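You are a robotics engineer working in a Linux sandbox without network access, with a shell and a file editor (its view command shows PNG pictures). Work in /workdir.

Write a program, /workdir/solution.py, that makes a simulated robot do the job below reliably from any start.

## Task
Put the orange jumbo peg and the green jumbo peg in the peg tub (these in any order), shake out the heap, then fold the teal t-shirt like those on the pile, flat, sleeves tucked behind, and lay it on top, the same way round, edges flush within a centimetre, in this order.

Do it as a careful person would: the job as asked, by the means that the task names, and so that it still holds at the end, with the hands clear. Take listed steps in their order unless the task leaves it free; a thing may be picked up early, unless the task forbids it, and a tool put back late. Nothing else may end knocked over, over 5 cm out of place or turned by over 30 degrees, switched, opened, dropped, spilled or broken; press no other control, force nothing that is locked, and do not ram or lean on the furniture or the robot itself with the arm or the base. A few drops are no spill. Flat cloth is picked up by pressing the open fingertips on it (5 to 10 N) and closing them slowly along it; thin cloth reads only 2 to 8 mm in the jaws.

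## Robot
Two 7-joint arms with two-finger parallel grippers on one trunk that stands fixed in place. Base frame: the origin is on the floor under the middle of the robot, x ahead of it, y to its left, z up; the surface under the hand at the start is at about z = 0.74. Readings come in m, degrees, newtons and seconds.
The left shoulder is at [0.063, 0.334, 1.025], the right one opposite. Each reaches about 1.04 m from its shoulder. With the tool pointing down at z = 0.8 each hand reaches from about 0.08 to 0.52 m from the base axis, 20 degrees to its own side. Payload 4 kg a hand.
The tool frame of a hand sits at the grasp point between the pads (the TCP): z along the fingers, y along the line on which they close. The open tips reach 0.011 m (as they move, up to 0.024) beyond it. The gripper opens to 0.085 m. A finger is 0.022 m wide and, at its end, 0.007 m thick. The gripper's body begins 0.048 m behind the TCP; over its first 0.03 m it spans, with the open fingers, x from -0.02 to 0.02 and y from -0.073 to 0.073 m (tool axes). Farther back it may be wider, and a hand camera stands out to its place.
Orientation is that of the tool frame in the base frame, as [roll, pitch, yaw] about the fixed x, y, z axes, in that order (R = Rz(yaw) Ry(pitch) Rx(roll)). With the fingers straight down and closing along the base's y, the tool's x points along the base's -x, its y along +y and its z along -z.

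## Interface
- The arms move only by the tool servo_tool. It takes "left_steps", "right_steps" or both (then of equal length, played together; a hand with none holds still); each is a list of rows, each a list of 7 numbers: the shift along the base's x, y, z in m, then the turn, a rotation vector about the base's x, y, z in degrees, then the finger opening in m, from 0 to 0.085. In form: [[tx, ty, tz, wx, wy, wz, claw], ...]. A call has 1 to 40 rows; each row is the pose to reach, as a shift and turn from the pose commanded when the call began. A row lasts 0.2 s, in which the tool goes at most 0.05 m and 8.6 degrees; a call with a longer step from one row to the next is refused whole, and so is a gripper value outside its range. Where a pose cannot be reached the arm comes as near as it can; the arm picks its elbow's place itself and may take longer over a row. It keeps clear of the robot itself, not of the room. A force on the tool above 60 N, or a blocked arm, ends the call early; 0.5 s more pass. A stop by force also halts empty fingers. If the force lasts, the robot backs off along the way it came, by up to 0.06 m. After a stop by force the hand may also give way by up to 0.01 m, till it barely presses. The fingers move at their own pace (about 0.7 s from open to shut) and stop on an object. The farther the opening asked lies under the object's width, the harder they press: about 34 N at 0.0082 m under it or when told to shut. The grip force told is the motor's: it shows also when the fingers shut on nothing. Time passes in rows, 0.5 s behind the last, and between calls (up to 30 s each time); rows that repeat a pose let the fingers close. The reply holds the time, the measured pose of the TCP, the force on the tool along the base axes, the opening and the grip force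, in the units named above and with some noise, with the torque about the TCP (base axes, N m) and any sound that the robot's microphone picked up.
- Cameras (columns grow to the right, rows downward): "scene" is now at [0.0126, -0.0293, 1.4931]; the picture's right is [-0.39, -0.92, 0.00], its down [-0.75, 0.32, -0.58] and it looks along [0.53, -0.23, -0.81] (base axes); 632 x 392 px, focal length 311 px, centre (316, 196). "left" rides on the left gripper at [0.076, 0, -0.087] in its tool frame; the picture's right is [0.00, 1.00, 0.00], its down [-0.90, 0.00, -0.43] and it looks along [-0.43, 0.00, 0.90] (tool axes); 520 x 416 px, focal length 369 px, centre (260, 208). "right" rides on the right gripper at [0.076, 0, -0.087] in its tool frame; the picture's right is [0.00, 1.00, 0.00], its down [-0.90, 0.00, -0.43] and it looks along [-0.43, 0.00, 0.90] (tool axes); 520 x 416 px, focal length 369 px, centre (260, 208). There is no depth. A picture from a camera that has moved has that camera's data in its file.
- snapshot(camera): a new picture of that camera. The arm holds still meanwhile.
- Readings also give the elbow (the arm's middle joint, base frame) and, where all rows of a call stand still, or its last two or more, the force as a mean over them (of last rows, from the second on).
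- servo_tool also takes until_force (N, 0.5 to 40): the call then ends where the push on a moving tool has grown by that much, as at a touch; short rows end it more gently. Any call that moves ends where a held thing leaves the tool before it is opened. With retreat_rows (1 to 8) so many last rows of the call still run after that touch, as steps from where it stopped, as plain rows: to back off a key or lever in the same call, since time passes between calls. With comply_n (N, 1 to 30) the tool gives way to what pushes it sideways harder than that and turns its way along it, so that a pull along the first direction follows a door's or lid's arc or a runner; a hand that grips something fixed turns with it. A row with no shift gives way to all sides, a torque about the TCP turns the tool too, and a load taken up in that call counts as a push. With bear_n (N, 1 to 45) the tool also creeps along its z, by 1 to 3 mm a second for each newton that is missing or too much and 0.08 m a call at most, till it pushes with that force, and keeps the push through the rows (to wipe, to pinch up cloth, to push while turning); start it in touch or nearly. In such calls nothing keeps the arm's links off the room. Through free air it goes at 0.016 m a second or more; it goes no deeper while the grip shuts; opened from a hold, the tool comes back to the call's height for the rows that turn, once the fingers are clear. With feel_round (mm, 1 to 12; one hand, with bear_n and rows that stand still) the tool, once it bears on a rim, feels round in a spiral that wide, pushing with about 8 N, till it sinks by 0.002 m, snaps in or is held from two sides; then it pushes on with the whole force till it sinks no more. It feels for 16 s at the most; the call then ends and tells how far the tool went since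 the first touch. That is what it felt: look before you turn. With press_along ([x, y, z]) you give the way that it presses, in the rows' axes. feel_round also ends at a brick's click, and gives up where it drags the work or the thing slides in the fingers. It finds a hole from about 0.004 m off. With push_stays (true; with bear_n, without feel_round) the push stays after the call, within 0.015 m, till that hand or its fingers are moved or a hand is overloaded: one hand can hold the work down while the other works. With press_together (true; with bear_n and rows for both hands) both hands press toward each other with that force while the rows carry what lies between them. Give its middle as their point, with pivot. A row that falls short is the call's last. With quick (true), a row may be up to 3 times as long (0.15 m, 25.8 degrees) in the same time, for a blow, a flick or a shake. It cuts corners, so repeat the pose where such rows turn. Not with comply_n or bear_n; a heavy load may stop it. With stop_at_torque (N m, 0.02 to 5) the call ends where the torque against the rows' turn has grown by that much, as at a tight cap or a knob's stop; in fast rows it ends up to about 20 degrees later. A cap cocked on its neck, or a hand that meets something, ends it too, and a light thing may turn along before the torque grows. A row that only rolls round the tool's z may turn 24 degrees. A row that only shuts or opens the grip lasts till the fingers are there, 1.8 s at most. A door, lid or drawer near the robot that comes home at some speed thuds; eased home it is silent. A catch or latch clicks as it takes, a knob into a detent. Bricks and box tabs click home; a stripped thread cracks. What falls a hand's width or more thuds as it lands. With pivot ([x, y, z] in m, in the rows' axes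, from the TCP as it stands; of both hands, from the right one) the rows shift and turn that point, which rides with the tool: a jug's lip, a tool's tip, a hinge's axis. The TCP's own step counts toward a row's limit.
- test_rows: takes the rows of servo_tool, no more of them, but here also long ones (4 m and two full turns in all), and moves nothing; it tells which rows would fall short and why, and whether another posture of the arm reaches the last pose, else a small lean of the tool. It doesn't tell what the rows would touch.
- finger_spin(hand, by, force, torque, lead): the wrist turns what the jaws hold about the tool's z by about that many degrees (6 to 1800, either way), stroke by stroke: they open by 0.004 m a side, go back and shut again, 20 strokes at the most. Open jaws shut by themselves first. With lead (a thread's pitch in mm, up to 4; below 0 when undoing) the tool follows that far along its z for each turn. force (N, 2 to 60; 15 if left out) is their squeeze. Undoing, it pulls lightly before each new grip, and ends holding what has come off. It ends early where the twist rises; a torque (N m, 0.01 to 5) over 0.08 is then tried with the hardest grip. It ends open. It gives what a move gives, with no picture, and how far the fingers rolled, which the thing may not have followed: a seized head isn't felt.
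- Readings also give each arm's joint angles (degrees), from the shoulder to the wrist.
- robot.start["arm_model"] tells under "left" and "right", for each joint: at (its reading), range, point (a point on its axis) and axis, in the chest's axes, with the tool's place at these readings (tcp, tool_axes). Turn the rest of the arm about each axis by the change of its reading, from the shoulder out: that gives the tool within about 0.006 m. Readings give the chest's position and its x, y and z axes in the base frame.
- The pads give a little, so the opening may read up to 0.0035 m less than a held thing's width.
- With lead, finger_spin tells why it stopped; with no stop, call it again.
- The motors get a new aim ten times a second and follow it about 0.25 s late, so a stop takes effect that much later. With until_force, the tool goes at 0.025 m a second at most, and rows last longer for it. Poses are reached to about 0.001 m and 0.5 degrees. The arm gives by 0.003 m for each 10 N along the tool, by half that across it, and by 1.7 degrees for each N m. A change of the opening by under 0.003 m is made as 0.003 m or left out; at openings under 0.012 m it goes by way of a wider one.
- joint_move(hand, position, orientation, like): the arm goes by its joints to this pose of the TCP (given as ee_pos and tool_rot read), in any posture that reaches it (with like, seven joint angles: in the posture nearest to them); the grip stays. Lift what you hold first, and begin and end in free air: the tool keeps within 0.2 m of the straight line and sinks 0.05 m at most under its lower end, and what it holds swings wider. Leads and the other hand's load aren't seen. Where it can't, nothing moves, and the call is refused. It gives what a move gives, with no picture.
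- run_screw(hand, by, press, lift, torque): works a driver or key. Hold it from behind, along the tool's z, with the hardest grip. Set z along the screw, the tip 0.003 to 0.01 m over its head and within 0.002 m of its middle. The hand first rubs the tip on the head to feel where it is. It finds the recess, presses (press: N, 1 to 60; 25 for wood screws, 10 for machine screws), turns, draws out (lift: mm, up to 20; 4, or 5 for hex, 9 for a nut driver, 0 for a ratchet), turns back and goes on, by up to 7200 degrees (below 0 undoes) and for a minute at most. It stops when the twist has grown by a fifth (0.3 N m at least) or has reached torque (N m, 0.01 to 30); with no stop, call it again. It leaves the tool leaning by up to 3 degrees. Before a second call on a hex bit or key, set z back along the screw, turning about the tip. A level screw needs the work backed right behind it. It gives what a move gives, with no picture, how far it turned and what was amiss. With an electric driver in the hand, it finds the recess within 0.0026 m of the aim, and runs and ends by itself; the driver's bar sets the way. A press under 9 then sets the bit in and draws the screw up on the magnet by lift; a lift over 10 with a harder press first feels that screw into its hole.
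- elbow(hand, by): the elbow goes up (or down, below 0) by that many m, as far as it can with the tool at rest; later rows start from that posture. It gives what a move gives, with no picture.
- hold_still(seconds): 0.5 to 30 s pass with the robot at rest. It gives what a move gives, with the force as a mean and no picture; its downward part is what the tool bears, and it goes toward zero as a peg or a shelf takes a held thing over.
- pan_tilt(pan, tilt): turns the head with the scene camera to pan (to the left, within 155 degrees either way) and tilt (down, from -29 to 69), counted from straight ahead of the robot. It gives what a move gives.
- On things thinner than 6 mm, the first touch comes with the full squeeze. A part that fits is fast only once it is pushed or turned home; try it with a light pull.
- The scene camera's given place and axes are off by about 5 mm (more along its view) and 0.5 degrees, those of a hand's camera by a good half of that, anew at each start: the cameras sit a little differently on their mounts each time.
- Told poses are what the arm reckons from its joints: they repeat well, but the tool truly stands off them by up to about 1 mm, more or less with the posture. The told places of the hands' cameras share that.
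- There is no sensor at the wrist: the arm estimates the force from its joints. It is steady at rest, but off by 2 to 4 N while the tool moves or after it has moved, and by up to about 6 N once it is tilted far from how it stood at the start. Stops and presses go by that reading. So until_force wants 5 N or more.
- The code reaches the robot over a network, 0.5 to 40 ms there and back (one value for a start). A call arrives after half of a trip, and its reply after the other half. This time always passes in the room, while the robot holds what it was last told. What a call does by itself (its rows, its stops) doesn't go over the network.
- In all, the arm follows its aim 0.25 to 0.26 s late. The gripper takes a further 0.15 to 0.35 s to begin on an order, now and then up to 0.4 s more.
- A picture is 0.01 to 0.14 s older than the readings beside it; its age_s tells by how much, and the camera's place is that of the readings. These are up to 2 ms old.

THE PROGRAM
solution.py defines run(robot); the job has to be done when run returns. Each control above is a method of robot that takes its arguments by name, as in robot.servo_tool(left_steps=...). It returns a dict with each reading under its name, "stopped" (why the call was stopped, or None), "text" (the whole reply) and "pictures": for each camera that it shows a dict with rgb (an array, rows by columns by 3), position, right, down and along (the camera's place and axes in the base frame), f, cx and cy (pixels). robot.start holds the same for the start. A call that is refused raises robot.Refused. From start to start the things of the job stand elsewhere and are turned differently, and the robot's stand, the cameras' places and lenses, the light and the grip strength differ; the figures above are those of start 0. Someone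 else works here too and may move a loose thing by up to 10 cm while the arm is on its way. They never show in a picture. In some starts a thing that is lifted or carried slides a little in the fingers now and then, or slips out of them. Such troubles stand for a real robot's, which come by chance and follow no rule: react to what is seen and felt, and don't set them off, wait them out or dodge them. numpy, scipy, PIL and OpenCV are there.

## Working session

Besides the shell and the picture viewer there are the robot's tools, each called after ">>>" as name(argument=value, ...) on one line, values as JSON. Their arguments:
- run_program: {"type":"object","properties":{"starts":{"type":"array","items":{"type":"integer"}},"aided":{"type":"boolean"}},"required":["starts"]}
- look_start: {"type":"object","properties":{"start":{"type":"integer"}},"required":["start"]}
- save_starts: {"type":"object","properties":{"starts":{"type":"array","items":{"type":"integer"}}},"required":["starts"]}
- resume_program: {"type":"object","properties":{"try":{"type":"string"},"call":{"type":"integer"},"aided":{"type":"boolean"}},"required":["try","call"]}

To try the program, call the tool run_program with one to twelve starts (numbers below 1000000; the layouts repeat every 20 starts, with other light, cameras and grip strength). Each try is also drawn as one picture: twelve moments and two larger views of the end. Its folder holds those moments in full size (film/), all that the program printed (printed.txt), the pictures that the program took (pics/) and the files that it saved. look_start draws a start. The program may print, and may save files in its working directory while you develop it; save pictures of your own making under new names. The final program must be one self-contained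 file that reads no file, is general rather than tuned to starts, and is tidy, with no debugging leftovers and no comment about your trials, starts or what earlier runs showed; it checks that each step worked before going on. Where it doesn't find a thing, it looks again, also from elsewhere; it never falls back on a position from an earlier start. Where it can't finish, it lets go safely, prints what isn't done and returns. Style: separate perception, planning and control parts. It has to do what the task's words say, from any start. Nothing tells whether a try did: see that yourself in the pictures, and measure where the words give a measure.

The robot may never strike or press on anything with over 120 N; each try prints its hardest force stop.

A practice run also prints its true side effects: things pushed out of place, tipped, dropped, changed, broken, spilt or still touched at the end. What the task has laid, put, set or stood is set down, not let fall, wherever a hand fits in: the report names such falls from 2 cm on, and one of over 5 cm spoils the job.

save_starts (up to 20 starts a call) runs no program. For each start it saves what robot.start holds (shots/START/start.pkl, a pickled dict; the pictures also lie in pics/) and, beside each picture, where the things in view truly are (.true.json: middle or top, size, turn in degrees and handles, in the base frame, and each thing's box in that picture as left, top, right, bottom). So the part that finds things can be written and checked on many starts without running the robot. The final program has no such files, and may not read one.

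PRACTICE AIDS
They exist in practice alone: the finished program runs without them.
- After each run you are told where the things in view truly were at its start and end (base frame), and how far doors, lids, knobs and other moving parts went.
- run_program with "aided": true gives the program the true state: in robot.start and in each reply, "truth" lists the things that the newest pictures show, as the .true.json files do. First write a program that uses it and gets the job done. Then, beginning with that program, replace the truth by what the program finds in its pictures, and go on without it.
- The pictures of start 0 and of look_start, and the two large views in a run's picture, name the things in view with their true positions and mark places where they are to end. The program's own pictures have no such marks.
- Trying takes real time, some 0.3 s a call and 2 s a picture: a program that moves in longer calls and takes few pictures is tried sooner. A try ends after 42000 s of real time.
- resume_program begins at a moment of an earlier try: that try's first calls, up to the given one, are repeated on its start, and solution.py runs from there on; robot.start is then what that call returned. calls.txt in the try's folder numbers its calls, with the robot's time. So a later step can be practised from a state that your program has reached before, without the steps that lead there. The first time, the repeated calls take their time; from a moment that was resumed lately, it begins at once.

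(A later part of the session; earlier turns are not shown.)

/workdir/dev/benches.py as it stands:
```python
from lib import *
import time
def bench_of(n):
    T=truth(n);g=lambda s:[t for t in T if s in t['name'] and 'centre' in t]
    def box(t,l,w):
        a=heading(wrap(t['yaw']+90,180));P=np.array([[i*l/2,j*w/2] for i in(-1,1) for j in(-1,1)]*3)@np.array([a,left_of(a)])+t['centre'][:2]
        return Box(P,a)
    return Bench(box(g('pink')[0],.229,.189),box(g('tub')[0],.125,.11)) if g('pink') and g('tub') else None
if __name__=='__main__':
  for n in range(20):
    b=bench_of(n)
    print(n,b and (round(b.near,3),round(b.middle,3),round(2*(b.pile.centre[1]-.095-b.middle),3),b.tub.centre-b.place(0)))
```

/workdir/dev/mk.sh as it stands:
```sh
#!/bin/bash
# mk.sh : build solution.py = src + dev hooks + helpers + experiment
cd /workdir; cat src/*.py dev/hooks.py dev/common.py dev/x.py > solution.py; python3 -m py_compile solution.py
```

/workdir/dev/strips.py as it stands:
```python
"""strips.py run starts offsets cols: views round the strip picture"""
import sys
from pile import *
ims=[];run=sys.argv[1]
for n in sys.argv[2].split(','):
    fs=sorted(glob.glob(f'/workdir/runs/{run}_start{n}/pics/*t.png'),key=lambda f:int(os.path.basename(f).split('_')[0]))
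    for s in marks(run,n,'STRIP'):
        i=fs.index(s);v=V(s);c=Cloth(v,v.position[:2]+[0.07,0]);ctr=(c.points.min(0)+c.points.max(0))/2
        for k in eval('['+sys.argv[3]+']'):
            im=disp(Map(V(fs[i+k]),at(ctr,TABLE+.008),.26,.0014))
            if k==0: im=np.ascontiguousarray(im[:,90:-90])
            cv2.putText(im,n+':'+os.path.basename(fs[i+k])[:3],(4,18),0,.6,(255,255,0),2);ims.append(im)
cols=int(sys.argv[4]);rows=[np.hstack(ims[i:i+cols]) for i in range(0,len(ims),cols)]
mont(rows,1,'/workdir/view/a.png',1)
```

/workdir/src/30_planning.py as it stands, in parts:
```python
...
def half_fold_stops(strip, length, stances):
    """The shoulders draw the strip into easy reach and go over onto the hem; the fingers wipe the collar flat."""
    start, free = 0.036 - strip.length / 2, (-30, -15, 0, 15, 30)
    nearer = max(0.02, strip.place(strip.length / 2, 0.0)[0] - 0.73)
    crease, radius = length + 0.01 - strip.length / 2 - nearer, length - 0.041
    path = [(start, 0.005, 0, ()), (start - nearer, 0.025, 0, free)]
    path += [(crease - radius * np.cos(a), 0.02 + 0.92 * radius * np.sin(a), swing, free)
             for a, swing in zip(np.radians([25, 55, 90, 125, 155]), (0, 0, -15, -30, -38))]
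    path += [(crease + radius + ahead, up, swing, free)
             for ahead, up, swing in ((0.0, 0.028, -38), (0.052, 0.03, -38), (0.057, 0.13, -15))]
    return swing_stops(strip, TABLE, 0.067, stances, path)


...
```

```bash
cd /workdir; sed -i 's/\[0\] - 0.73)/[0] - 0.675)/; s/(-30, -15, 0, 15, 30)$/range(-30, 31, 10)/' src/30_planning.py; sed -i 's/-.73)/-.675)/' dev/e.py; cd dev; python3 e.py; cd ..; bash dev/mk.sh
```

```text
81
    0.94 {'l': [20, 20, 20, 20, 25, 28, 22, 22, 20, 22], 'r': [25, 32, 32, 27, 29, 32, 32, 32, 27, 25]} [-1, -1]
    0.48 {'l': [20, 20, 20, 20, 20, 20, 20, 20, 25, 25, 25, 25], 'r': [25, 25, 25, 25, 25, 25, 25, 25, 25, 25, 25, 25]} [-1, -1]
    0.64 {'l': [20, 20, 20, 20, 20, 20, 20, 20, 25, 25, 25, 25], 'r': [25, 25, 25, 25, 25, 25, 25, 25, 25, 25, 25, 25]} [1, 1]
88
    0.88 {'l': [20, 22, 20, 20, 25, 36, 28, 28, 22, 20], 'r': [25, 32, 27, 25, 29, 32, 27, 27, 25, 25]} [5, 5]
    0.38 {'l': [20, 20, 20, 20, 20, 20, 20, 20, 20, 25, 25, 25], 'r': [25, 25, 25, 25, 25, 25, 25, 25, 25, 25, 25, 25]} [5, 5]
    0.43 {'l': [20, 20, 20, 20, 20, 20, 20, 20, 20, 25, 25, 25], 'r': [25, 25, 25, 25, 25, 25, 25, 25, 25, 25, 25, 25]} [1, 1]
93
    0.93 {'l': [20, 22, 20, 20, 25, 28, 28, 22, 20, 20], 'r': [25, 32, 27, 25, 29, 32, 32, 32, 27, 25]} [0, 0]
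    0.51 {'l': [20, 20, 20, 20, 20, 20, 20, 20, 20, 20, 20, 20], 'r': [25, 25, 25, 25, 38, 38, 29, 25, 25, 25, 25, 25]} [0, 0]
    0.51 {'l': [20, 20, 20, 20, 20, 20, 20, 20, 20, 20, 20, 20], 'r': [25, 25, 29, 38, 38, 38, 29, 25, 25, 25, 25, 25]} [2, 2]
94
    0.97 {'l': [20, 20, 20, 20, 25, 22, 20, 20, 22, 22], 'r': [25, 32, 32, 27, 29, 32, 32, 32, 27, 27]} [-2, -2]
    0.45 {'l': [20, 20, 20, 25, 20, 20, 20, 20, 20, 20, 20, 20], 'r': [25, 25, 25, 25, 29, 25, 25, 25, 25, 25, 25, 25]} [-2, -2]
    0.36 {'l': [20, 20, 20, 20, 20, 20, 20, 20, 20, 20, 20, 20], 'r': [25, 25, 25, 25, 29, 25, 25, 25, 25, 25, 25, 25]} [1, 1]
92
    1.0 {'l': [20, 20, 20, 20, 25, 22, 20, 20, 22, 28], 'r': [25, 32, 32, 27, 29, 32, 32, 32, 27, 27]} [-5, -5]
    0.45 {'l': [20, 20, 20, 25, 20, 20, 20, 20, 20, 20, 25, 20], 'r': [25, 25, 25, 25, 25, 25, 25, 25, 25, 25, 25, 25]} [-5, -5]
    0.4 {'l': [20, 20, 20, 20, 20, 20, 20, 20, 20, 20, 25, 25], 'r': [25, 25, 25, 25, 25, 25, 25, 25, 25, 25, 25, 25]} [1, 1]
87
    1.04 {'l': [20, 20, 20, 20, 25, 22, 22, 20, 22, 22], 'r': [25, 32, 32, 27, 29, 32, 32, 32, 27, 27]} [-2, -2]
    0.49 {'l': [20, 20, 20, 20, 20, 20, 20, 20, 25, 25, 25, 25], 'r': [25, 25, 25, 25, 25, 25, 25, 25, 25, 25, 25, 25]} [-2, -2]
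    0.64 {'l': [20, 20, 20, 20, 20, 20, 20, 20, 25, 25, 25, 25], 'r': [25, 25, 25, 25, 25, 25, 25, 25, 25, 25, 25, 25]} [1, 1]
```

>>> run_program(starts=[100,101,102,104,106,108,110,111,113,115,116,119], aided=true)

```text
start 100: the program ran to its end; ended at 436 s after 165 calls; force stops 0; side effects: peg board is still touched; child tee is still touched; picture: runs/019_start100/film.png
truly, at the start (base frame, m): jumbo peg middle [0.471, -0.426, 0.756], turned -91.0 degrees; peg tub top [0.572, -0.437, 0.752], turned -96.0 degrees; jumbo peg middle [0.4, -0.403, 0.756], turned 130.0 degrees; teal t-shirt middle [0.523, -0.1, 0.775], its own corners (two of the hem, then the upper outer ends) [[0.567, -0.107, 0.741], [0.517, -0.127, 0.742], [0.407, -0.109, 0.741], [0.563, -0.042, 0.741]], the middle of its top edge [0.494, -0.099, 0.796], 18% lying open; folded pink t-shirt middle [0.398, 0.175, 0.771], turned -88.0 degrees; folded yellow t-shirt middle [0.408, 0.179, 0.75], turned -89.0 degrees; small wooden board middle [0.513, -0.43, 0.744], turned -96.0 degrees; peg tub middle [0.572, -0.437, 0.77], turned -96.0 degrees
truly, at the end (base frame, m): teal t-shirt middle [0.546, -0.16, 0.747], its own corners (two of the hem, then the upper outer ends) [[0.765, -0.089, 0.765], [0.772, -0.241, 0.752], [0.448, -0.303, 0.741], [0.442, -0.109, 0.767]], the middle of its top edge [0.351, -0.155, 0.742], 67% lying open; small wooden board middle [0.531, -0.413, 0.744], turned -102.0 degrees
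EXC f"the {hand} hand doesn't hold the shirt")
<run_path>.Trouble: the left hand doesn't hold the shirt

start 101: the program ran to its end; ended at 464 s after 174 calls; force stops 0; side effects: child tee is still touched; picture: runs/019_start101/film.png
truly, at the start (base frame, m): jumbo peg middle [0.475, -0.389, 0.756], turned -81.0 degrees; peg tub top [0.577, -0.381, 0.752], turned -86.0 degrees; jumbo peg middle [0.417, -0.393, 0.756], turned -92.0 degrees; teal t-shirt middle [0.523, -0.1, 0.775], its own corners (two of the hem, then the upper outer ends) [[0.567, -0.107, 0.741], [0.517, -0.127, 0.742], [0.407, -0.109, 0.741], [0.563, -0.042, 0.741]], the middle of its top edge [0.494, -0.099, 0.796], 18% lying open; folded pink t-shirt middle [0.397, 0.181, 0.771], turned -89.0 degrees; folded yellow t-shirt middle [0.405, 0.183, 0.75], turned -91.0 degrees; small wooden board middle [0.517, -0.386, 0.744], turned -86.0 degrees; peg tub middle [0.577, -0.381, 0.77], turned -86.0 degrees
truly, at the end (base frame, m): jumbo peg middle [0.59, -0.376, 0.76], turned -91.0 degrees; teal t-shirt middle [0.54, -0.107, 0.749], its own corners (two of the hem, then the upper outer ends) [[0.742, -0.017, 0.776], [0.74, -0.161, 0.758], [0.421, -0.151, 0.754], [0.439, -0.073, 0.761]], the middle of its top edge [0.356, -0.138, 0.745], 44% lying open; small wooden board middle [0.51, -0.37, 0.744], turned -92.0 degrees; folded pink t-shirt middle [0.393, 0.178, 0.771], turned -86.0 degrees; peg tub middle [0.571, -0.372, 0.77], turned -92.0 degrees; folded yellow t-shirt middle [0.398, 0.214, 0.75], turned -85.0 degrees
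EXC f"the {hand} hand doesn't hold the shirt")
<run_path>.Trouble: the left hand doesn't hold the shirt

start 102: the program ran to its end; ended at 461 s after 176 calls; force stops 0; side effects: child tee is still touched; picture: runs/019_start102/film.png
truly, at the start (base frame, m): jumbo peg middle [0.582, -0.474, 0.756], turned -100.0 degrees; peg tub top [0.68, -0.5, 0.752], turned -105.0 degrees; jumbo peg middle [0.526, -0.458, 0.756], turned -111.0 degrees; teal t-shirt middle [0.623, -0.15, 0.775], its own corners (two of the hem, then the upper outer ends) [[0.667, -0.157, 0.741], [0.617, -0.177, 0.742], [0.507, -0.159, 0.741], [0.663, -0.092, 0.741]], the middle of its top edge [0.594, -0.149, 0.796], 18% lying open; small wooden board middle [0.622, -0.485, 0.744], turned -105.0 degrees; peg tub middle [0.68, -0.5, 0.77], turned -105.0 degrees; folded pink t-shirt middle [0.491, 0.112, 0.771], turned -88.0 degrees; folded yellow t-shirt middle [0.5, 0.115, 0.75], turned -89.0 degrees
truly, at the end (base frame, m): jumbo peg middle [0.697, -0.509, 0.76], turned -104.0 degrees; peg tub top [0.681, -0.501, 0.752], turned -105.0 degrees; jumbo peg middle [0.659, -0.493, 0.76], turned -104.0 degrees; teal t-shirt middle [0.59, -0.189, 0.749], its own corners (two of the hem, then the upper outer ends) [[0.809, -0.167, 0.763], [0.8, -0.211, 0.759], [0.466, -0.253, 0.751], [0.493, -0.15, 0.758]], the middle of its top edge [0.401, -0.188, 0.743], 46% lying open; folded pink t-shirt middle [0.491, 0.112, 0.771], turned -88.0 degrees; folded yellow t-shirt middle [0.5, 0.115, 0.75], turned -89.0 degrees; small wooden board middle [0.622, -0.485, 0.744], turned -105.0 degrees; peg tub middle [0.681, -0.501, 0.77], turned -105.0 degrees
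EXC f"the {hand} hand doesn't hold the shirt")
<run_path>.Trouble: the left hand doesn't hold the shirt

start 104: the program ran to its end; ended at 727 s after 246 calls; force stops 0; side effects: none; picture: runs/019_start104/film.png
truly, at the start (base frame, m): jumbo peg middle [0.54, -0.23, 0.756], turned -79.0 degrees; peg tub top [0.641, -0.22, 0.752], turned -84.0 degrees; jumbo peg middle [0.482, -0.236, 0.756], turned -90.0 degrees; teal t-shirt middle [0.551, 0.053, 0.772], its own corners (two of the hem, then the upper outer ends) [[0.555, -0.026, 0.741], [0.546, 0.046, 0.741], [0.649, 0.103, 0.741], [0.474, -0.002, 0.741]], the middle of its top edge [0.573, 0.137, 0.745], 20% lying open; small wooden board middle [0.581, -0.226, 0.744], turned -84.0 degrees; peg tub middle [0.641, -0.22, 0.77], turned -84.0 degrees; folded pink t-shirt middle [0.447, 0.332, 0.771], turned -89.0 degrees; folded yellow t-shirt middle [0.455, 0.334, 0.75], turned -91.0 degrees
truly, at the end (base frame, m): jumbo peg middle [0.618, -0.219, 0.76], turned -84.0 degrees; peg tub top [0.642, -0.22, 0.752], turned -84.0 degrees; jumbo peg middle [0.66, -0.215, 0.76], turned -85.0 degrees; teal t-shirt middle [0.456, 0.332, 0.801], its own corners (two of the hem, then the upper outer ends) [[0.559, 0.413, 0.783], [0.534, 0.307, 0.806], [0.462, 0.267, 0.803], [0.509, 0.393, 0.802]], the middle of its top edge [0.545, 0.346, 0.808], 23% lying open; folded pink t-shirt middle [0.447, 0.332, 0.771], turned -89.0 degrees; folded yellow t-shirt middle [0.455, 0.334, 0.75], turned -91.0 degrees
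EXC ')
                                                     ^^^^^^^^^^^^^^^^^^^^^^^^^
TimeoutError: cap

start 106: the program ran to its end; ended at 555 s after 214 calls; force stops 0; side effects: child tee is still touched; picture: runs/019_start106/film.png
truly, at the start (base frame, m): jumbo peg middle [0.463, -0.515, 0.756], turned -88.0 degrees; peg tub top [0.565, -0.521, 0.752], turned -93.0 degrees; jumbo peg middle [0.405, -0.512, 0.756], turned -99.0 degrees; teal t-shirt middle [0.497, -0.15, 0.775], its own corners (two of the hem, then the upper outer ends) [[0.453, -0.143, 0.741], [0.503, -0.123, 0.742], [0.613, -0.14, 0.741], [0.457, -0.208, 0.741]], the middle of its top edge [0.527, -0.15, 0.796], 18% lying open; folded pink t-shirt middle [0.397, 0.132, 0.771], turned -89.0 degrees; folded yellow t-shirt middle [0.405, 0.134, 0.75], turned -91.0 degrees; peg tub middle [0.565, -0.521, 0.77], turned -93.0 degrees; small wooden board middle [0.505, -0.518, 0.744], turned -93.0 degrees
truly, at the end (base frame, m): jumbo peg middle [0.587, -0.521, 0.76], turned -93.0 degrees; peg tub top [0.565, -0.521, 0.752], turned -93.0 degrees; jumbo peg middle [0.545, -0.52, 0.76], turned -93.0 degrees; teal t-shirt middle [0.381, 0.134, 0.794], its own corners (two of the hem, then the upper outer ends) [[0.475, 0.175, 0.789], [0.477, 0.085, 0.79], [0.417, 0.049, 0.801], [0.405, 0.192, 0.797]], the middle of its top edge [0.48, 0.139, 0.789], 27% lying open; folded pink t-shirt middle [0.397, 0.132, 0.771], turned -89.0 degrees; folded yellow t-shirt middle [0.405, 0.134, 0.75], turned -91.0 degrees; washing tray middle [0.699, 0.303, 0.77], turned -93.0 degrees
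EXC  Trouble(f"the move was stopped: {stopped}")
<run_path>.Trouble: the move was stopped: out of reach

start 108: the program ran to its end; ended at 483 s after 178 calls; force stops 0; side effects: child tee is still touched; picture: runs/019_start108/film.png
truly, at the start (base frame, m): jumbo peg middle [0.47, -0.33, 0.756], turned -65.0 degrees; peg tub top [0.565, -0.294, 0.752], turned -70.0 degrees; jumbo peg middle [0.415, -0.35, 0.756], turned -76.0 degrees; teal t-shirt middle [0.523, 0.001, 0.775], its own corners (two of the hem, then the upper outer ends) [[0.567, -0.007, 0.741], [0.517, -0.026, 0.742], [0.407, -0.009, 0.741], [0.563, 0.058, 0.741]], the middle of its top edge [0.494, 0.001, 0.796], 18% lying open; peg tub middle [0.565, -0.294, 0.77], turned -70.0 degrees; small wooden board middle [0.509, -0.315, 0.744], turned -70.0 degrees; folded pink t-shirt middle [0.397, 0.282, 0.771], turned -89.0 degrees; folded yellow t-shirt middle [0.405, 0.284, 0.75], turned -91.0 degrees
truly, at the end (base frame, m): jumbo peg middle [0.546, -0.303, 0.76], turned -71.0 degrees; peg tub top [0.566, -0.294, 0.752], turned -70.0 degrees; jumbo peg middle [0.588, -0.29, 0.76], turned -69.0 degrees; teal t-shirt middle [0.533, -0.011, 0.751], its own corners (two of the hem, then the upper outer ends) [[0.735, 0.062, 0.745], [0.744, -0.039, 0.765], [0.412, -0.022, 0.762], [0.4, 0.031, 0.759]], the middle of its top edge [0.354, -0.054, 0.742], 38% lying open; folded pink t-shirt middle [0.397, 0.282, 0.771], turned -89.0 degrees; folded yellow t-shirt middle [0.405, 0.284, 0.75], turned -91.0 degrees; small wooden board middle [0.509, -0.315, 0.744], turned -70.0 degrees; peg tub middle [0.566, -0.294, 0.77], turned -70.0 degrees
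EXC ped in row 7 (right hand): the held thing left the tool; the commanded pose is now the measured one

start 110: the program ran to its end; ended at 725 s after 262 calls; force stops 0; side effects: child tee is still touched; picture: runs/019_start110/film.png
truly, at the start (base frame, m): jumbo peg middle [0.624, -0.429, 0.756], turned -76.0 degrees; peg tub top [0.725, -0.413, 0.752], turned -81.0 degrees; jumbo peg middle [0.566, -0.437, 0.756], turned -87.0 degrees; teal t-shirt middle [0.651, -0.047, 0.772], its own corners (two of the hem, then the upper outer ends) [[0.655, -0.126, 0.741], [0.646, -0.054, 0.741], [0.749, 0.002, 0.741], [0.574, -0.102, 0.741]], the middle of its top edge [0.673, 0.037, 0.745], 20% lying open; folded pink t-shirt middle [0.549, 0.176, 0.771], turned -85.0 degrees; folded yellow t-shirt middle [0.559, 0.181, 0.75], turned -87.0 degrees; small wooden board middle [0.665, -0.422, 0.744], turned -81.0 degrees; peg tub middle [0.725, -0.413, 0.77], turned -81.0 degrees
truly, at the end (base frame, m): jumbo peg middle [0.703, -0.418, 0.76], turned -82.0 degrees; peg tub top [0.726, -0.413, 0.752], turned -81.0 degrees; jumbo peg middle [0.745, -0.411, 0.76], turned -82.0 degrees; teal t-shirt middle [0.669, -0.018, 0.771], its own corners (two of the hem, then the upper outer ends) [[0.772, 0.171, 0.895], [0.753, -0.002, 0.742], [0.578, -0.215, 0.753], [0.706, -0.019, 0.741]], the middle of its top edge [0.596, -0.135, 0.742], 34% lying open; folded pink t-shirt middle [0.549, 0.176, 0.771], turned -85.0 degrees; folded yellow t-shirt middle [0.559, 0.181, 0.75], turned -87.0 degrees; washing tray middle [0.859, 0.394, 0.77], turned -89.0 degrees; small wooden board middle [0.665, -0.422, 0.744], turned -81.0 degrees; peg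 tub middle [0.726, -0.413, 0.77], turned -81.0 degrees
EXC ')
                                                     ^^^^^^^^^^^^^^^^^^^^^^^^^
TimeoutError: cap

start 111: the program ran to its end; ended at 550 s after 207 calls; force stops 0; side effects: none; picture: runs/019_start111/film.png
truly, at the start (base frame, m): jumbo peg middle [0.596, -0.279, 0.756], turned -78.0 degrees; peg tub top [0.697, -0.267, 0.752], turned -83.0 degrees; jumbo peg middle [0.523, -0.269, 0.756], turned -54.0 degrees; teal t-shirt middle [0.597, 0.05, 0.775], its own corners (two of the hem, then the upper outer ends) [[0.553, 0.057, 0.741], [0.603, 0.077, 0.742], [0.713, 0.06, 0.741], [0.557, -0.008, 0.741]], the middle of its top edge [0.627, 0.05, 0.796], 18% lying open; small wooden board middle [0.637, -0.274, 0.744], turned -83.0 degrees; peg tub middle [0.697, -0.267, 0.77], turned -83.0 degrees; folded pink t-shirt middle [0.512, 0.329, 0.771], turned -84.0 degrees
truly, at the end (base frame, m): jumbo peg middle [0.677, -0.271, 0.76], turned -84.0 degrees; peg tub top [0.697, -0.267, 0.752], turned -83.0 degrees; jumbo peg middle [0.719, -0.265, 0.76], turned -84.0 degrees; teal t-shirt middle [0.515, 0.341, 0.795], its own corners (two of the hem, then the upper outer ends) [[0.611, 0.433, 0.781], [0.608, 0.217, 0.761], [0.58, 0.292, 0.795], [0.539, 0.435, 0.768]], the middle of its top edge [0.61, 0.385, 0.807], 29% lying open; folded pink t-shirt middle [0.512, 0.329, 0.771], turned -83.0 degrees; folded yellow t-shirt middle [0.521, 0.336, 0.75], turned -85.0 degrees

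start 113: the program ran to its end; ended at 585 s after 226 calls; force stops 0; side effects: none; picture: runs/019_start113/film.png
truly, at the start (base frame, m): jumbo peg middle [0.617, -0.307, 0.756], turned -93.0 degrees; peg tub top [0.718, -0.321, 0.752], turned -98.0 degrees; jumbo peg middle [0.56, -0.298, 0.756], turned -104.0 degrees; teal t-shirt middle [0.673, 0.051, 0.775], its own corners (two of the hem, then the upper outer ends) [[0.717, 0.043, 0.741], [0.667, 0.024, 0.742], [0.557, 0.041, 0.741], [0.713, 0.108, 0.741]], the middle of its top edge [0.644, 0.051, 0.796], 18% lying open; folded pink t-shirt middle [0.578, 0.317, 0.771], turned -88.0 degrees; small wooden board middle [0.658, -0.313, 0.744], turned -98.0 degrees; peg tub middle [0.718, -0.321, 0.77], turned -98.0 degrees; folded yellow t-shirt middle [0.587, 0.32, 0.75], turned -90.0 degrees
truly, at the end (base frame, m): jumbo peg middle [0.738, -0.325, 0.76], turned -97.0 degrees; peg tub top [0.719, -0.321, 0.752], turned -98.0 degrees; jumbo peg middle [0.698, -0.319, 0.76], turned -99.0 degrees; teal t-shirt middle [0.584, 0.313, 0.794], its own corners (two of the hem, then the upper outer ends) [[0.67, 0.37, 0.803], [0.67, 0.222, 0.751], [0.69, 0.243, 0.765], [0.559, 0.418, 0.783]], the middle of its top edge [0.672, 0.358, 0.805], 31% lying open; folded pink t-shirt middle [0.578, 0.317, 0.771], turned -88.0 degrees; folded yellow t-shirt middle [0.587, 0.32, 0.75], turned -90.0 degrees

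start 115: the program ran to its end; ended at 576 s after 222 calls; force stops 0; side effects: none; picture: runs/019_start115/film.png
truly, at the start (base frame, m): jumbo peg middle [0.633, -0.253, 0.756], turned -100.0 degrees; peg tub top [0.732, -0.279, 0.752], turned -105.0 degrees; jumbo peg middle [0.577, -0.238, 0.756], turned -111.0 degrees; teal t-shirt middle [0.647, 0.05, 0.775], its own corners (two of the hem, then the upper outer ends) [[0.603, 0.057, 0.741], [0.653, 0.077, 0.742], [0.763, 0.06, 0.741], [0.607, -0.008, 0.741]], the middle of its top edge [0.677, 0.05, 0.796], 18% lying open; small wooden board middle [0.674, -0.264, 0.744], turned -105.0 degrees; folded pink t-shirt middle [0.545, 0.291, 0.771], turned -90.0 degrees; peg tub middle [0.732, -0.279, 0.77], turned -105.0 degrees; folded yellow t-shirt middle [0.553, 0.292, 0.75], turned -92.0 degrees
truly, at the end (base frame, m): jumbo peg middle [0.747, -0.275, 0.76], turned -110.0 degrees; peg tub top [0.73, -0.266, 0.752], turned -112.0 degrees; jumbo peg middle [0.71, -0.255, 0.76], turned -111.0 degrees; teal t-shirt middle [0.551, 0.285, 0.796], its own corners (two of the hem, then the upper outer ends) [[0.666, 0.378, 0.789], [0.671, 0.229, 0.772], [0.6, 0.207, 0.798], [0.511, 0.381, 0.788]], the middle of its top edge [0.639, 0.289, 0.797], 30% lying open; folded pink t-shirt middle [0.544, 0.294, 0.771], turned -90.0 degrees; folded yellow t-shirt middle [0.553, 0.294, 0.75], turned -92.0 degrees

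start 116: the program ran to its end; ended at 622 s after 238 calls; force stops 0; side effects: none; picture: runs/019_start116/film.png
truly, at the start (base frame, m): jumbo peg middle [0.585, -0.397, 0.756], turned -80.0 degrees; peg tub top [0.687, -0.389, 0.752], turned -85.0 degrees; jumbo peg middle [0.527, -0.402, 0.756], turned -91.0 degrees; teal t-shirt middle [0.619, -0.053, 0.772], its own corners (two of the hem, then the upper outer ends) [[0.615, 0.026, 0.741], [0.624, -0.046, 0.741], [0.521, -0.102, 0.741], [0.696, 0.002, 0.741]], the middle of its top edge [0.597, -0.137, 0.745], 21% lying open; small wooden board middle [0.627, -0.394, 0.744], turned -85.0 degrees; folded pink t-shirt middle [0.497, 0.232, 0.771], turned -89.0 degrees; peg tub middle [0.687, -0.389, 0.77], turned -85.0 degrees; folded yellow t-shirt middle [0.505, 0.234, 0.75], turned -91.0 degrees
truly, at the end (base frame, m): jumbo peg middle [0.666, -0.388, 0.76], turned -84.0 degrees; peg tub top [0.689, -0.389, 0.752], turned -85.0 degrees; jumbo peg middle [0.711, -0.382, 0.76], turned -85.0 degrees; teal t-shirt middle [0.497, 0.23, 0.794], its own corners (two of the hem, then the upper outer ends) [[0.606, 0.288, 0.789], [0.613, 0.139, 0.769], [0.53, 0.211, 0.801], [0.539, 0.29, 0.792]], the middle of its top edge [0.589, 0.229, 0.794], 31% lying open; folded pink t-shirt middle [0.497, 0.232, 0.771], turned -89.0 degrees; folded yellow t-shirt middle [0.505, 0.234, 0.75], turned -91.0 degrees; small wooden board middle [0.627, -0.394, 0.744], turned -85.0 degrees
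the move was stopped: stopped in row 21 (left hand): the arm was blocked (hand on something outside); the commanded pose is now the measured one

start 119: the program ran to its end; ended at 721 s after 250 calls; force stops 0; side effects: none; picture: runs/019_start119/film.png
truly, at the start (base frame, m): jumbo peg middle [0.431, -0.474, 0.756], turned -95.0 degrees; peg tub top [0.531, -0.491, 0.752], turned -100.0 degrees; jumbo peg middle [0.373, -0.464, 0.756], turned -106.0 degrees; teal t-shirt middle [0.451, -0.097, 0.772], its own corners (two of the hem, then the upper outer ends) [[0.455, -0.176, 0.741], [0.446, -0.104, 0.741], [0.549, -0.048, 0.741], [0.374, -0.152, 0.741]], the middle of its top edge [0.473, -0.013, 0.745], 20% lying open; peg tub middle [0.531, -0.491, 0.77], turned -100.0 degrees; small wooden board middle [0.472, -0.481, 0.744], turned -100.0 degrees; folded pink t-shirt middle [0.357, 0.179, 0.771], turned -88.0 degrees; folded yellow t-shirt middle [0.367, 0.182, 0.75], turned -89.0 degrees
truly, at the end (base frame, m): jumbo peg middle [0.555, -0.493, 0.76], turned -99.0 degrees; teal t-shirt middle [0.537, -0.169, 0.752], its own corners (two of the hem, then the upper outer ends) [[0.757, -0.151, 0.761], [0.744, -0.186, 0.775], [0.489, -0.214, 0.764], [0.454, -0.107, 0.768]], the middle of its top edge [0.341, -0.202, 0.747], 41% lying open; peg tub middle [0.531, -0.491, 0.77], turned -100.0 degrees; small wooden board middle [0.472, -0.481, 0.744], turned -100.0 degrees; folded pink t-shirt middle [0.357, 0.179, 0.771], turned -88.0 degrees; folded yellow t-shirt middle [0.367, 0.182, 0.75], turned -89.0 degrees
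EXC ')
                                                     ^^^^^^^^^^^^^^^^^^^^^^^^^
TimeoutError: cap
```

```bash
cd /workdir; for n in 100 101 102 104 106 108 110 111 113 115 116 119; do echo "== $n $(grep -o 'VARIANT .' runs/019_start$n/log.txt) $(grep -E 'done' runs/019_start$n/log.txt | awk '{printf "%s ", substr($2,length($2)-2)}')"; grep -E "STRIP|PACKET|OVERH|TROUBLE|STOP" runs/019_start$n/log.txt | cut -c1-150; done; cd dev; python3 strips.py 019 102,104,106,111,113,115,116,119 "-2,-1,0" 6
```

```text
== 100 VARIANT A out ips hem hem 
#16 servo 21 {'until_force': 6} t=39.5 real=32 STOP stopped in row 20 (right hand): the force on the tool changed by as much as was asked; the command
#22 servo 22 {'until_force': 5} t=49.6 real=44 STOP stopped in row 22 (right hand): the force on the tool changed by as much as was asked; the command
#31 servo 21 {'until_force': 6} t=73.3 real=62 STOP stopped in row 18 (right hand): the force on the tool changed by as much as was asked; the command
#37 servo 22 {'until_force': 5} t=82.7 real=72 STOP stopped in row 22 (right hand): the force on the tool changed by as much as was asked; the command
#89 servo 10 {'until_force': 5} t=233.5 real=1403 STOP stopped in row 6 (left hand): the force on the tool changed by as much as was asked; the comman
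== 101 VARIANT A out ips hem hem 
#16 servo 21 {'until_force': 6} t=41.6 real=35 STOP stopped in row 20 (right hand): the force on the tool changed by as much as was asked; the command
#22 servo 22 {'until_force': 5} t=51.3 real=45 STOP stopped in row 22 (right hand): the force on the tool changed by as much as was asked; the command
#31 servo 21 {'until_force': 6} t=73.0 real=64 STOP stopped in row 18 (right hand): the force on the tool changed by as much as was asked; the command
#37 servo 22 {'until_force': 5} t=81.9 real=74 STOP stopped in row 21 (right hand): the force on the tool changed by as much as was asked; the command
#89 servo 11 {'until_force': 5} t=231.2 real=1371 STOP stopped in row 6 (left hand): the force on the tool changed by as much as was asked; the comman
  > STRIP [ 0.557 -0.106] 5.116330134361732 0.42988301121462863 [83 83 83 81 83 83 83 82 82 81 79 77 72 68 64 62 60 73]
  > STRIP[90 88 86 84 83 81 80 79 79 78 76 74 70 68 69 67 67 84]
== 102 VARIANT A out ips hem hem 
#16 servo 21 {'until_force': 6} t=39.0 real=34 STOP stopped in row 19 (right hand): the force on the tool changed by as much as was asked; the command
#22 servo 22 {'until_force': 5} t=50.1 real=45 STOP stopped in row 22 (right hand): the force on the tool changed by as much as was asked; the command
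#31 servo 21 {'until_force': 6} t=72.9 real=64 STOP stopped in row 19 (right hand): the force on the tool changed by as much as was asked; the command
#37 servo 22 {'until_force': 5} t=82.2 real=74 STOP stopped in row 21 (right hand): the force on the tool changed by as much as was asked; the command
#70 servo 10 {'until_force': 5} t=172.7 real=894 STOP stopped in row 9 (left hand): the force on the tool changed by as much as was asked; the command
#89 servo 9 {'until_force': 5} t=231.0 real=1298 STOP stopped in row 3 (left hand): the force on the tool changed by as much as was asked; the command
  > STRIP [ 0.603 -0.187] -1.5249584122226916 0.4329312481761722 [70 82 89 93 96 94 89 83 84 84 83 83 82 81 79 74 72 71 67]
  > STRIP[90 88 87 86 84 83 81 84 84 85 83 82 80 77 73 76 78 79 77]
== 104 VARIANT B out ips out hem hem 
#16 servo 21 {'until_force': 6} t=37.8 real=33 STOP stopped in row 20 (right hand): the force on the tool changed by as much as was asked; the command
#22 servo 22 {'until_force': 5} t=47.8 real=45 STOP stopped in row 22 (right hand): the force on the tool changed by as much as was asked; the command
#31 servo 21 {'until_force': 6} t=72.3 real=65 STOP stopped in row 18 (right hand): the force on the tool changed by as much as was asked; the command
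#37 servo 22 {'until_force': 5} t=81.3 real=74 STOP stopped in row 21 (right hand): the force on the tool changed by as much as was asked; the command
#69 servo 14 {'until_force': 5} t=185.4 real=1446 STOP stopped in row 13 (left hand): the force on the tool changed by as much as was asked; the comma
#86 servo 25 {'until_force': 5} t=234.6 real=1791 STOP stopped in row 4 (left hand): the force on the tool changed by as much as was asked; the comman
#119 servo 13 {'until_force': 5} t=356.5 real=3362 STOP stopped in row 12 (right hand): the force on the tool changed by as much as was asked; the com
  > STRIP [0.558 0.058] 4.900499033723646 0.42602368165747695 [65 67 68 70 71 69 71 72 72 72 72 70 71 68 66 62 57 53]
  > STRIP[68 67 68 73 77 78 66 66 65 65 63 62 61 66 68 70 69 61]
  > PACKET [0.592 0.074] 11.278909091125918 0.2046902528813614 0.17886748979369696 print [-0.021 -0.015]
  > OVERHANG [-0.018  0.006  0.006 -0.003] turn 0.0 print [-0.014 -0.008]
== 106 VARIANT A out ips hem hem 
#16 servo 21 {'until_force': 6} t=44.6 real=36 STOP stopped in row 20 (right hand): the force on the tool changed by as much as was asked; the command
#22 servo 22 {'until_force': 5} t=54.4 real=48 STOP stopped in row 22 (right hand): the force on the tool changed by as much as was asked; the command
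#31 servo 21 {'until_force': 6} t=79.1 real=68 STOP stopped in row 18 (right hand): the force on the tool changed by as much as was asked; the command
#37 servo 22 {'until_force': 5} t=88.7 real=77 STOP stopped in row 21 (right hand): the force on the tool changed by as much as was asked; the command
#89 servo 10 {'until_force': 5} t=233.3 real=1296 STOP stopped in row 6 (right hand): the force on the tool changed by as much as was asked; the comma
  > STRIP [ 0.551 -0.164] -4.882120546128357 0.4316789973679518 [83 84 83 84 84 85 86 86 85 85 84 83 82 81 79 75 72 66 64]
  > STRIP[85 84 86 86 86 85 85 85 84 84 83 83 81 80 80 77 75 71 69]
  > PACKET [ 0.601 -0.171] -4.511687841008285 0.22631218387713098 0.18713008843189882 print [-0.017 -0.003]
  > OVERHANG [ 0.004 -0.006  0.003  0.018] turn 2.2 print [-0.027  0.001]
== 108 VARIANT B out ips hem hem 
#16 servo 21 {'until_force': 6} t=37.4 real=32 STOP stopped in row 20 (right hand): the force on the tool changed by as much as was asked; the command
#22 servo 22 {'until_force': 5} t=47.8 real=43 STOP stopped in row 22 (right hand): the force on the tool changed by as much as was asked; the command
#31 servo 21 {'until_force': 6} t=66.7 real=59 STOP stopped in row 19 (right hand): the force on the tool changed by as much as was asked; the command
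#37 servo 22 {'until_force': 5} t=75.7 real=68 STOP stopped in row 22 (right hand): the force on the tool changed by as much as was asked; the command
#90 servo 11 {'until_force': 5} t=226.8 real=1354 STOP stopped in row 7 (left hand): the force on the tool changed by as much as was asked; the comman
  > STRIP [ 0.555 -0.015] 3.042471997368618 0.4255992524666809 [71 67 67 68 71 74 75 76 77 76 75 74 73 72 65 56 51 51]
  > STRIP[69 71 72 72 74 75 75 76 75 72 71 68 65 64 63 62 67 65]
#178 servo 13 {'bear_n': 7.85, 'press_along': [0, 0, -1]} t=483.4 real=2792 STOP stopped in row 7 (right hand): the held thing left the tool; the comm
== 110 VARIANT B out ips out ips hem hem hem ers hem 
#16 servo 21 {'until_force': 6} t=39.7 real=32 STOP stopped in row 20 (right hand): the force on the tool changed by as much as was asked; the command
#22 servo 22 {'until_force': 5} t=49.5 real=42 STOP stopped in row 22 (right hand): the force on the tool changed by as much as was asked; the command
#31 servo 21 {'until_force': 6} t=71.8 real=62 STOP stopped in row 19 (right hand): the force on the tool changed by as much as was asked; the command
#37 servo 22 {'until_force': 5} t=81.1 real=72 STOP stopped in row 22 (right hand): the force on the tool changed by as much as was asked; the command
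#80 servo 16 {'until_force': 5} t=212.1 real=1478 STOP stopped in row 12 (right hand): the force on the tool changed by as much as was asked; the comm
#99 servo 18 {'until_force': 5} t=265.4 real=1820 STOP stopped in row 5 (right hand): the force on the tool changed by as much as was asked; the comma
#133 servo 16 {'until_force': 5} t=370.7 real=3027 STOP stopped in row 15 (right hand): the force on the tool changed by as much as was asked; the com
#152 servo 8 {'until_force': 5} t=422.5 real=3400 STOP stopped in row 7 (right hand): the force on the tool changed by as much as was asked; the comma
== 111 VARIANT B out hem hem 
#16 servo 21 {'until_force': 6} t=34.5 real=29 STOP stopped in row 20 (right hand): the force on the tool changed by as much as was asked; the command
#22 servo 22 {'until_force': 5} t=45.0 real=40 STOP stopped in row 22 (right hand): the force on the tool changed by as much as was asked; the command
#31 servo 21 {'until_force': 6} t=66.7 real=59 STOP stopped in row 18 (right hand): the force on the tool changed by as much as was asked; the command
#37 servo 22 {'until_force': 5} t=75.6 real=68 STOP stopped in row 22 (right hand): the force on the tool changed by as much as was asked; the command
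#69 servo 14 {'until_force': 5} t=166.2 real=1044 STOP stopped in row 12 (right hand): the force on the tool changed by as much as was asked; the comm
  > STRIP [0.615 0.041] 2.785169783790839 0.42505435262781205 [71 72 73 72 73 74 75 76 77 76 75 74 71 70 65 59 65 60]
  > STRIP[73 74 75 74 73 74 75 74 73 72 70 69 68 65 67 68 73 78]
  > PACKET [0.597 0.025] 5.797228754659494 0.22961460732257538 0.2341295344030959 print [-0.017  0.013]
  > OVERHANG [-0.    -0.002  0.022  0.011] turn 1.1 print [-0.027  0.028]
  > OVERHANG [-0.015  0.006  0.02   0.023] turn -2.3 print [-0.028  0.036]
== 113 VARIANT A out ips hem hem 
#16 servo 21 {'until_force': 6} t=36.4 real=30 STOP stopped in row 20 (right hand): the force on the tool changed by as much as was asked; the command
#22 servo 22 {'until_force': 5} t=46.0 real=40 STOP stopped in row 22 (right hand): the force on the tool changed by as much as was asked; the command
#31 servo 21 {'until_force': 6} t=66.9 real=58 STOP stopped in row 19 (right hand): the force on the tool changed by as much as was asked; the command
#37 servo 22 {'until_force': 5} t=76.0 real=67 STOP stopped in row 21 (right hand): the force on the tool changed by as much as was asked; the command
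#69 servo 14 {'until_force': 5} t=161.6 real=1009 STOP stopped in row 14 (right hand): the force on the tool changed by as much as was asked; the comm
#89 servo 8 {'until_force': 5} t=221.8 real=1281 STOP stopped in row 6 (left hand): the force on the tool changed by as much as was asked; the command
  > STRIP [0.691 0.023] 1.375195653911213 0.4394150239089854 [80 81 81 80 78 79 79 80 80 79 77 78 78 77 75 73 70 73 73]
  > STRIP[80 79 81 80 80 79 79 80 80 81 81 81 80 78 75 73 68 64 61]
  > PACKET [0.57  0.015] -3.1183750572942586 0.22610366390020803 0.2069589326143319 print [-0.019 -0.002]
  > OVERHANG [-0.005  0.005  0.043  0.011] turn -4.1 print [-0.018 -0.009]
  > OVERHANG [-0.003  0.01   0.045  0.036] turn -4.6 print [-0.024  0.003]
== 115 VARIANT A out ips hem hem 
#16 servo 21 {'until_force': 6} t=35.5 real=32 STOP stopped in row 21 (right hand): the force on the tool changed by as much as was asked; the command
#22 servo 22 {'until_force': 5} t=45.2 real=43 STOP stopped in row 22 (right hand): the force on the tool changed by as much as was asked; the command
#31 servo 21 {'until_force': 6} t=66.5 real=61 STOP stopped in row 18 (right hand): the force on the tool changed by as much as was asked; the command
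#37 servo 22 {'until_force': 5} t=75.8 real=72 STOP stopped in row 21 (right hand): the force on the tool changed by as much as was asked; the command
#88 servo 6 {'until_force': 5} t=221.7 real=1228 STOP stopped in row 6 (left hand): the force on the tool changed by as much as was asked; the command
  > STRIP [ 0.655 -0.007] 9.518087669115783 0.42802945958961164 [89 89 89 90 90 90 89 89 88 85 83 80 75 72 68 63 57 73]
  > STRIP[101 100  98  93  90  82  79  76  75  74  74  73  73  73  73  71  72  79]
  > PACKET [ 0.589 -0.012] 8.392005866709603 0.2203221870307781 0.2041794371239359 print [-0.031 -0.009]
  > OVERHANG [-0.009  0.012  0.01   0.008] turn -0.4 print [-0.034 -0.009]
  > OVERHANG [-0.013  0.015  0.028  0.015] turn -4.8 print [-0.042 -0.011]
== 116 VARIANT A ips hem ers hem 
#16 servo 21 {'until_force': 6} t=39.5 real=33 STOP stopped in row 20 (right hand): the force on the tool changed by as much as was asked; the command
#22 servo 22 {'until_force': 5} t=50.0 real=44 STOP stopped in row 22 (right hand): the force on the tool changed by as much as was asked; the command
#31 servo 21 {'until_force': 6} t=72.1 real=62 STOP stopped in row 19 (right hand): the force on the tool changed by as much as was asked; the command
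#37 servo 22 {'until_force': 5} t=81.3 real=72 STOP stopped in row 22 (right hand): the force on the tool changed by as much as was asked; the command
#71 servo 21  t=181.6 real=1138 STOP stopped in row 21 (left hand): the arm was blocked (hand on something outside); the commanded pose is now the 
TROUBLE the move was stopped: stopped in row 21 (left hand): the arm was blocked (hand on something outside); the commanded pose is now the measured o
#87 servo 15 {'until_force': 5} t=235.5 real=1433 STOP stopped in row 15 (left hand): the force on the tool changed by as much as was asked; the comma
  > STRIP [ 0.6   -0.053] 5.5607617881963005 0.43467923387797947 [83 83 83 83 84 85 87 87 89 91 90 91 91 90 88 86 84 82 82]
  > STRIP[86 86 86 84 84 83 82 84 85 86 87 87 87 88 88 87 89 87 87]
  > PACKET [ 0.587 -0.063] 4.964065542568393 0.21877368300282246 0.206502365269545 print [-0.023 -0.003]
  > OVERHANG [ 0.    -0.001  0.015  0.027] turn 1.8 print [-0.03   0.003]
  > OVERHANG [-0.008  0.009  0.033  0.033] turn -2.3 print [-0.034 -0.003]
== 119 VARIANT A out ips ips out ips hem ers 
#16 servo 21 {'until_force': 6} t=44.5 real=35 STOP stopped in row 20 (right hand): the force on the tool changed by as much as was asked; the command
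#22 servo 22 {'until_force': 5} t=53.9 real=46 STOP stopped in row 22 (right hand): the force on the tool changed by as much as was asked; the command
#31 servo 21 {'until_force': 6} t=79.5 real=66 STOP stopped in row 18 (right hand): the force on the tool changed by as much as was asked; the command
#37 servo 22 {'until_force': 5} t=88.7 real=77 STOP stopped in row 21 (right hand): the force on the tool changed by as much as was asked; the command
#80 servo 14 {'until_force': 5} t=237.5 real=1763 STOP stopped in row 14 (left hand): the force on the tool changed by as much as was asked; the comma
#99 servo 16 {'until_force': 5} t=295.7 real=2120 STOP stopped in row 5 (right hand): the force on the tool changed by as much as was asked; the comma
#118 servo 12 {'until_force': 5} t=348.3 real=2575 STOP stopped in row 12 (right hand): the force on the tool changed by as much as was asked; the com
#172 servo 9 {'until_force': 5} t=522.5 real=4062 STOP stopped in row 8 (left hand): the force on the tool changed by as much as was asked; the comman
```

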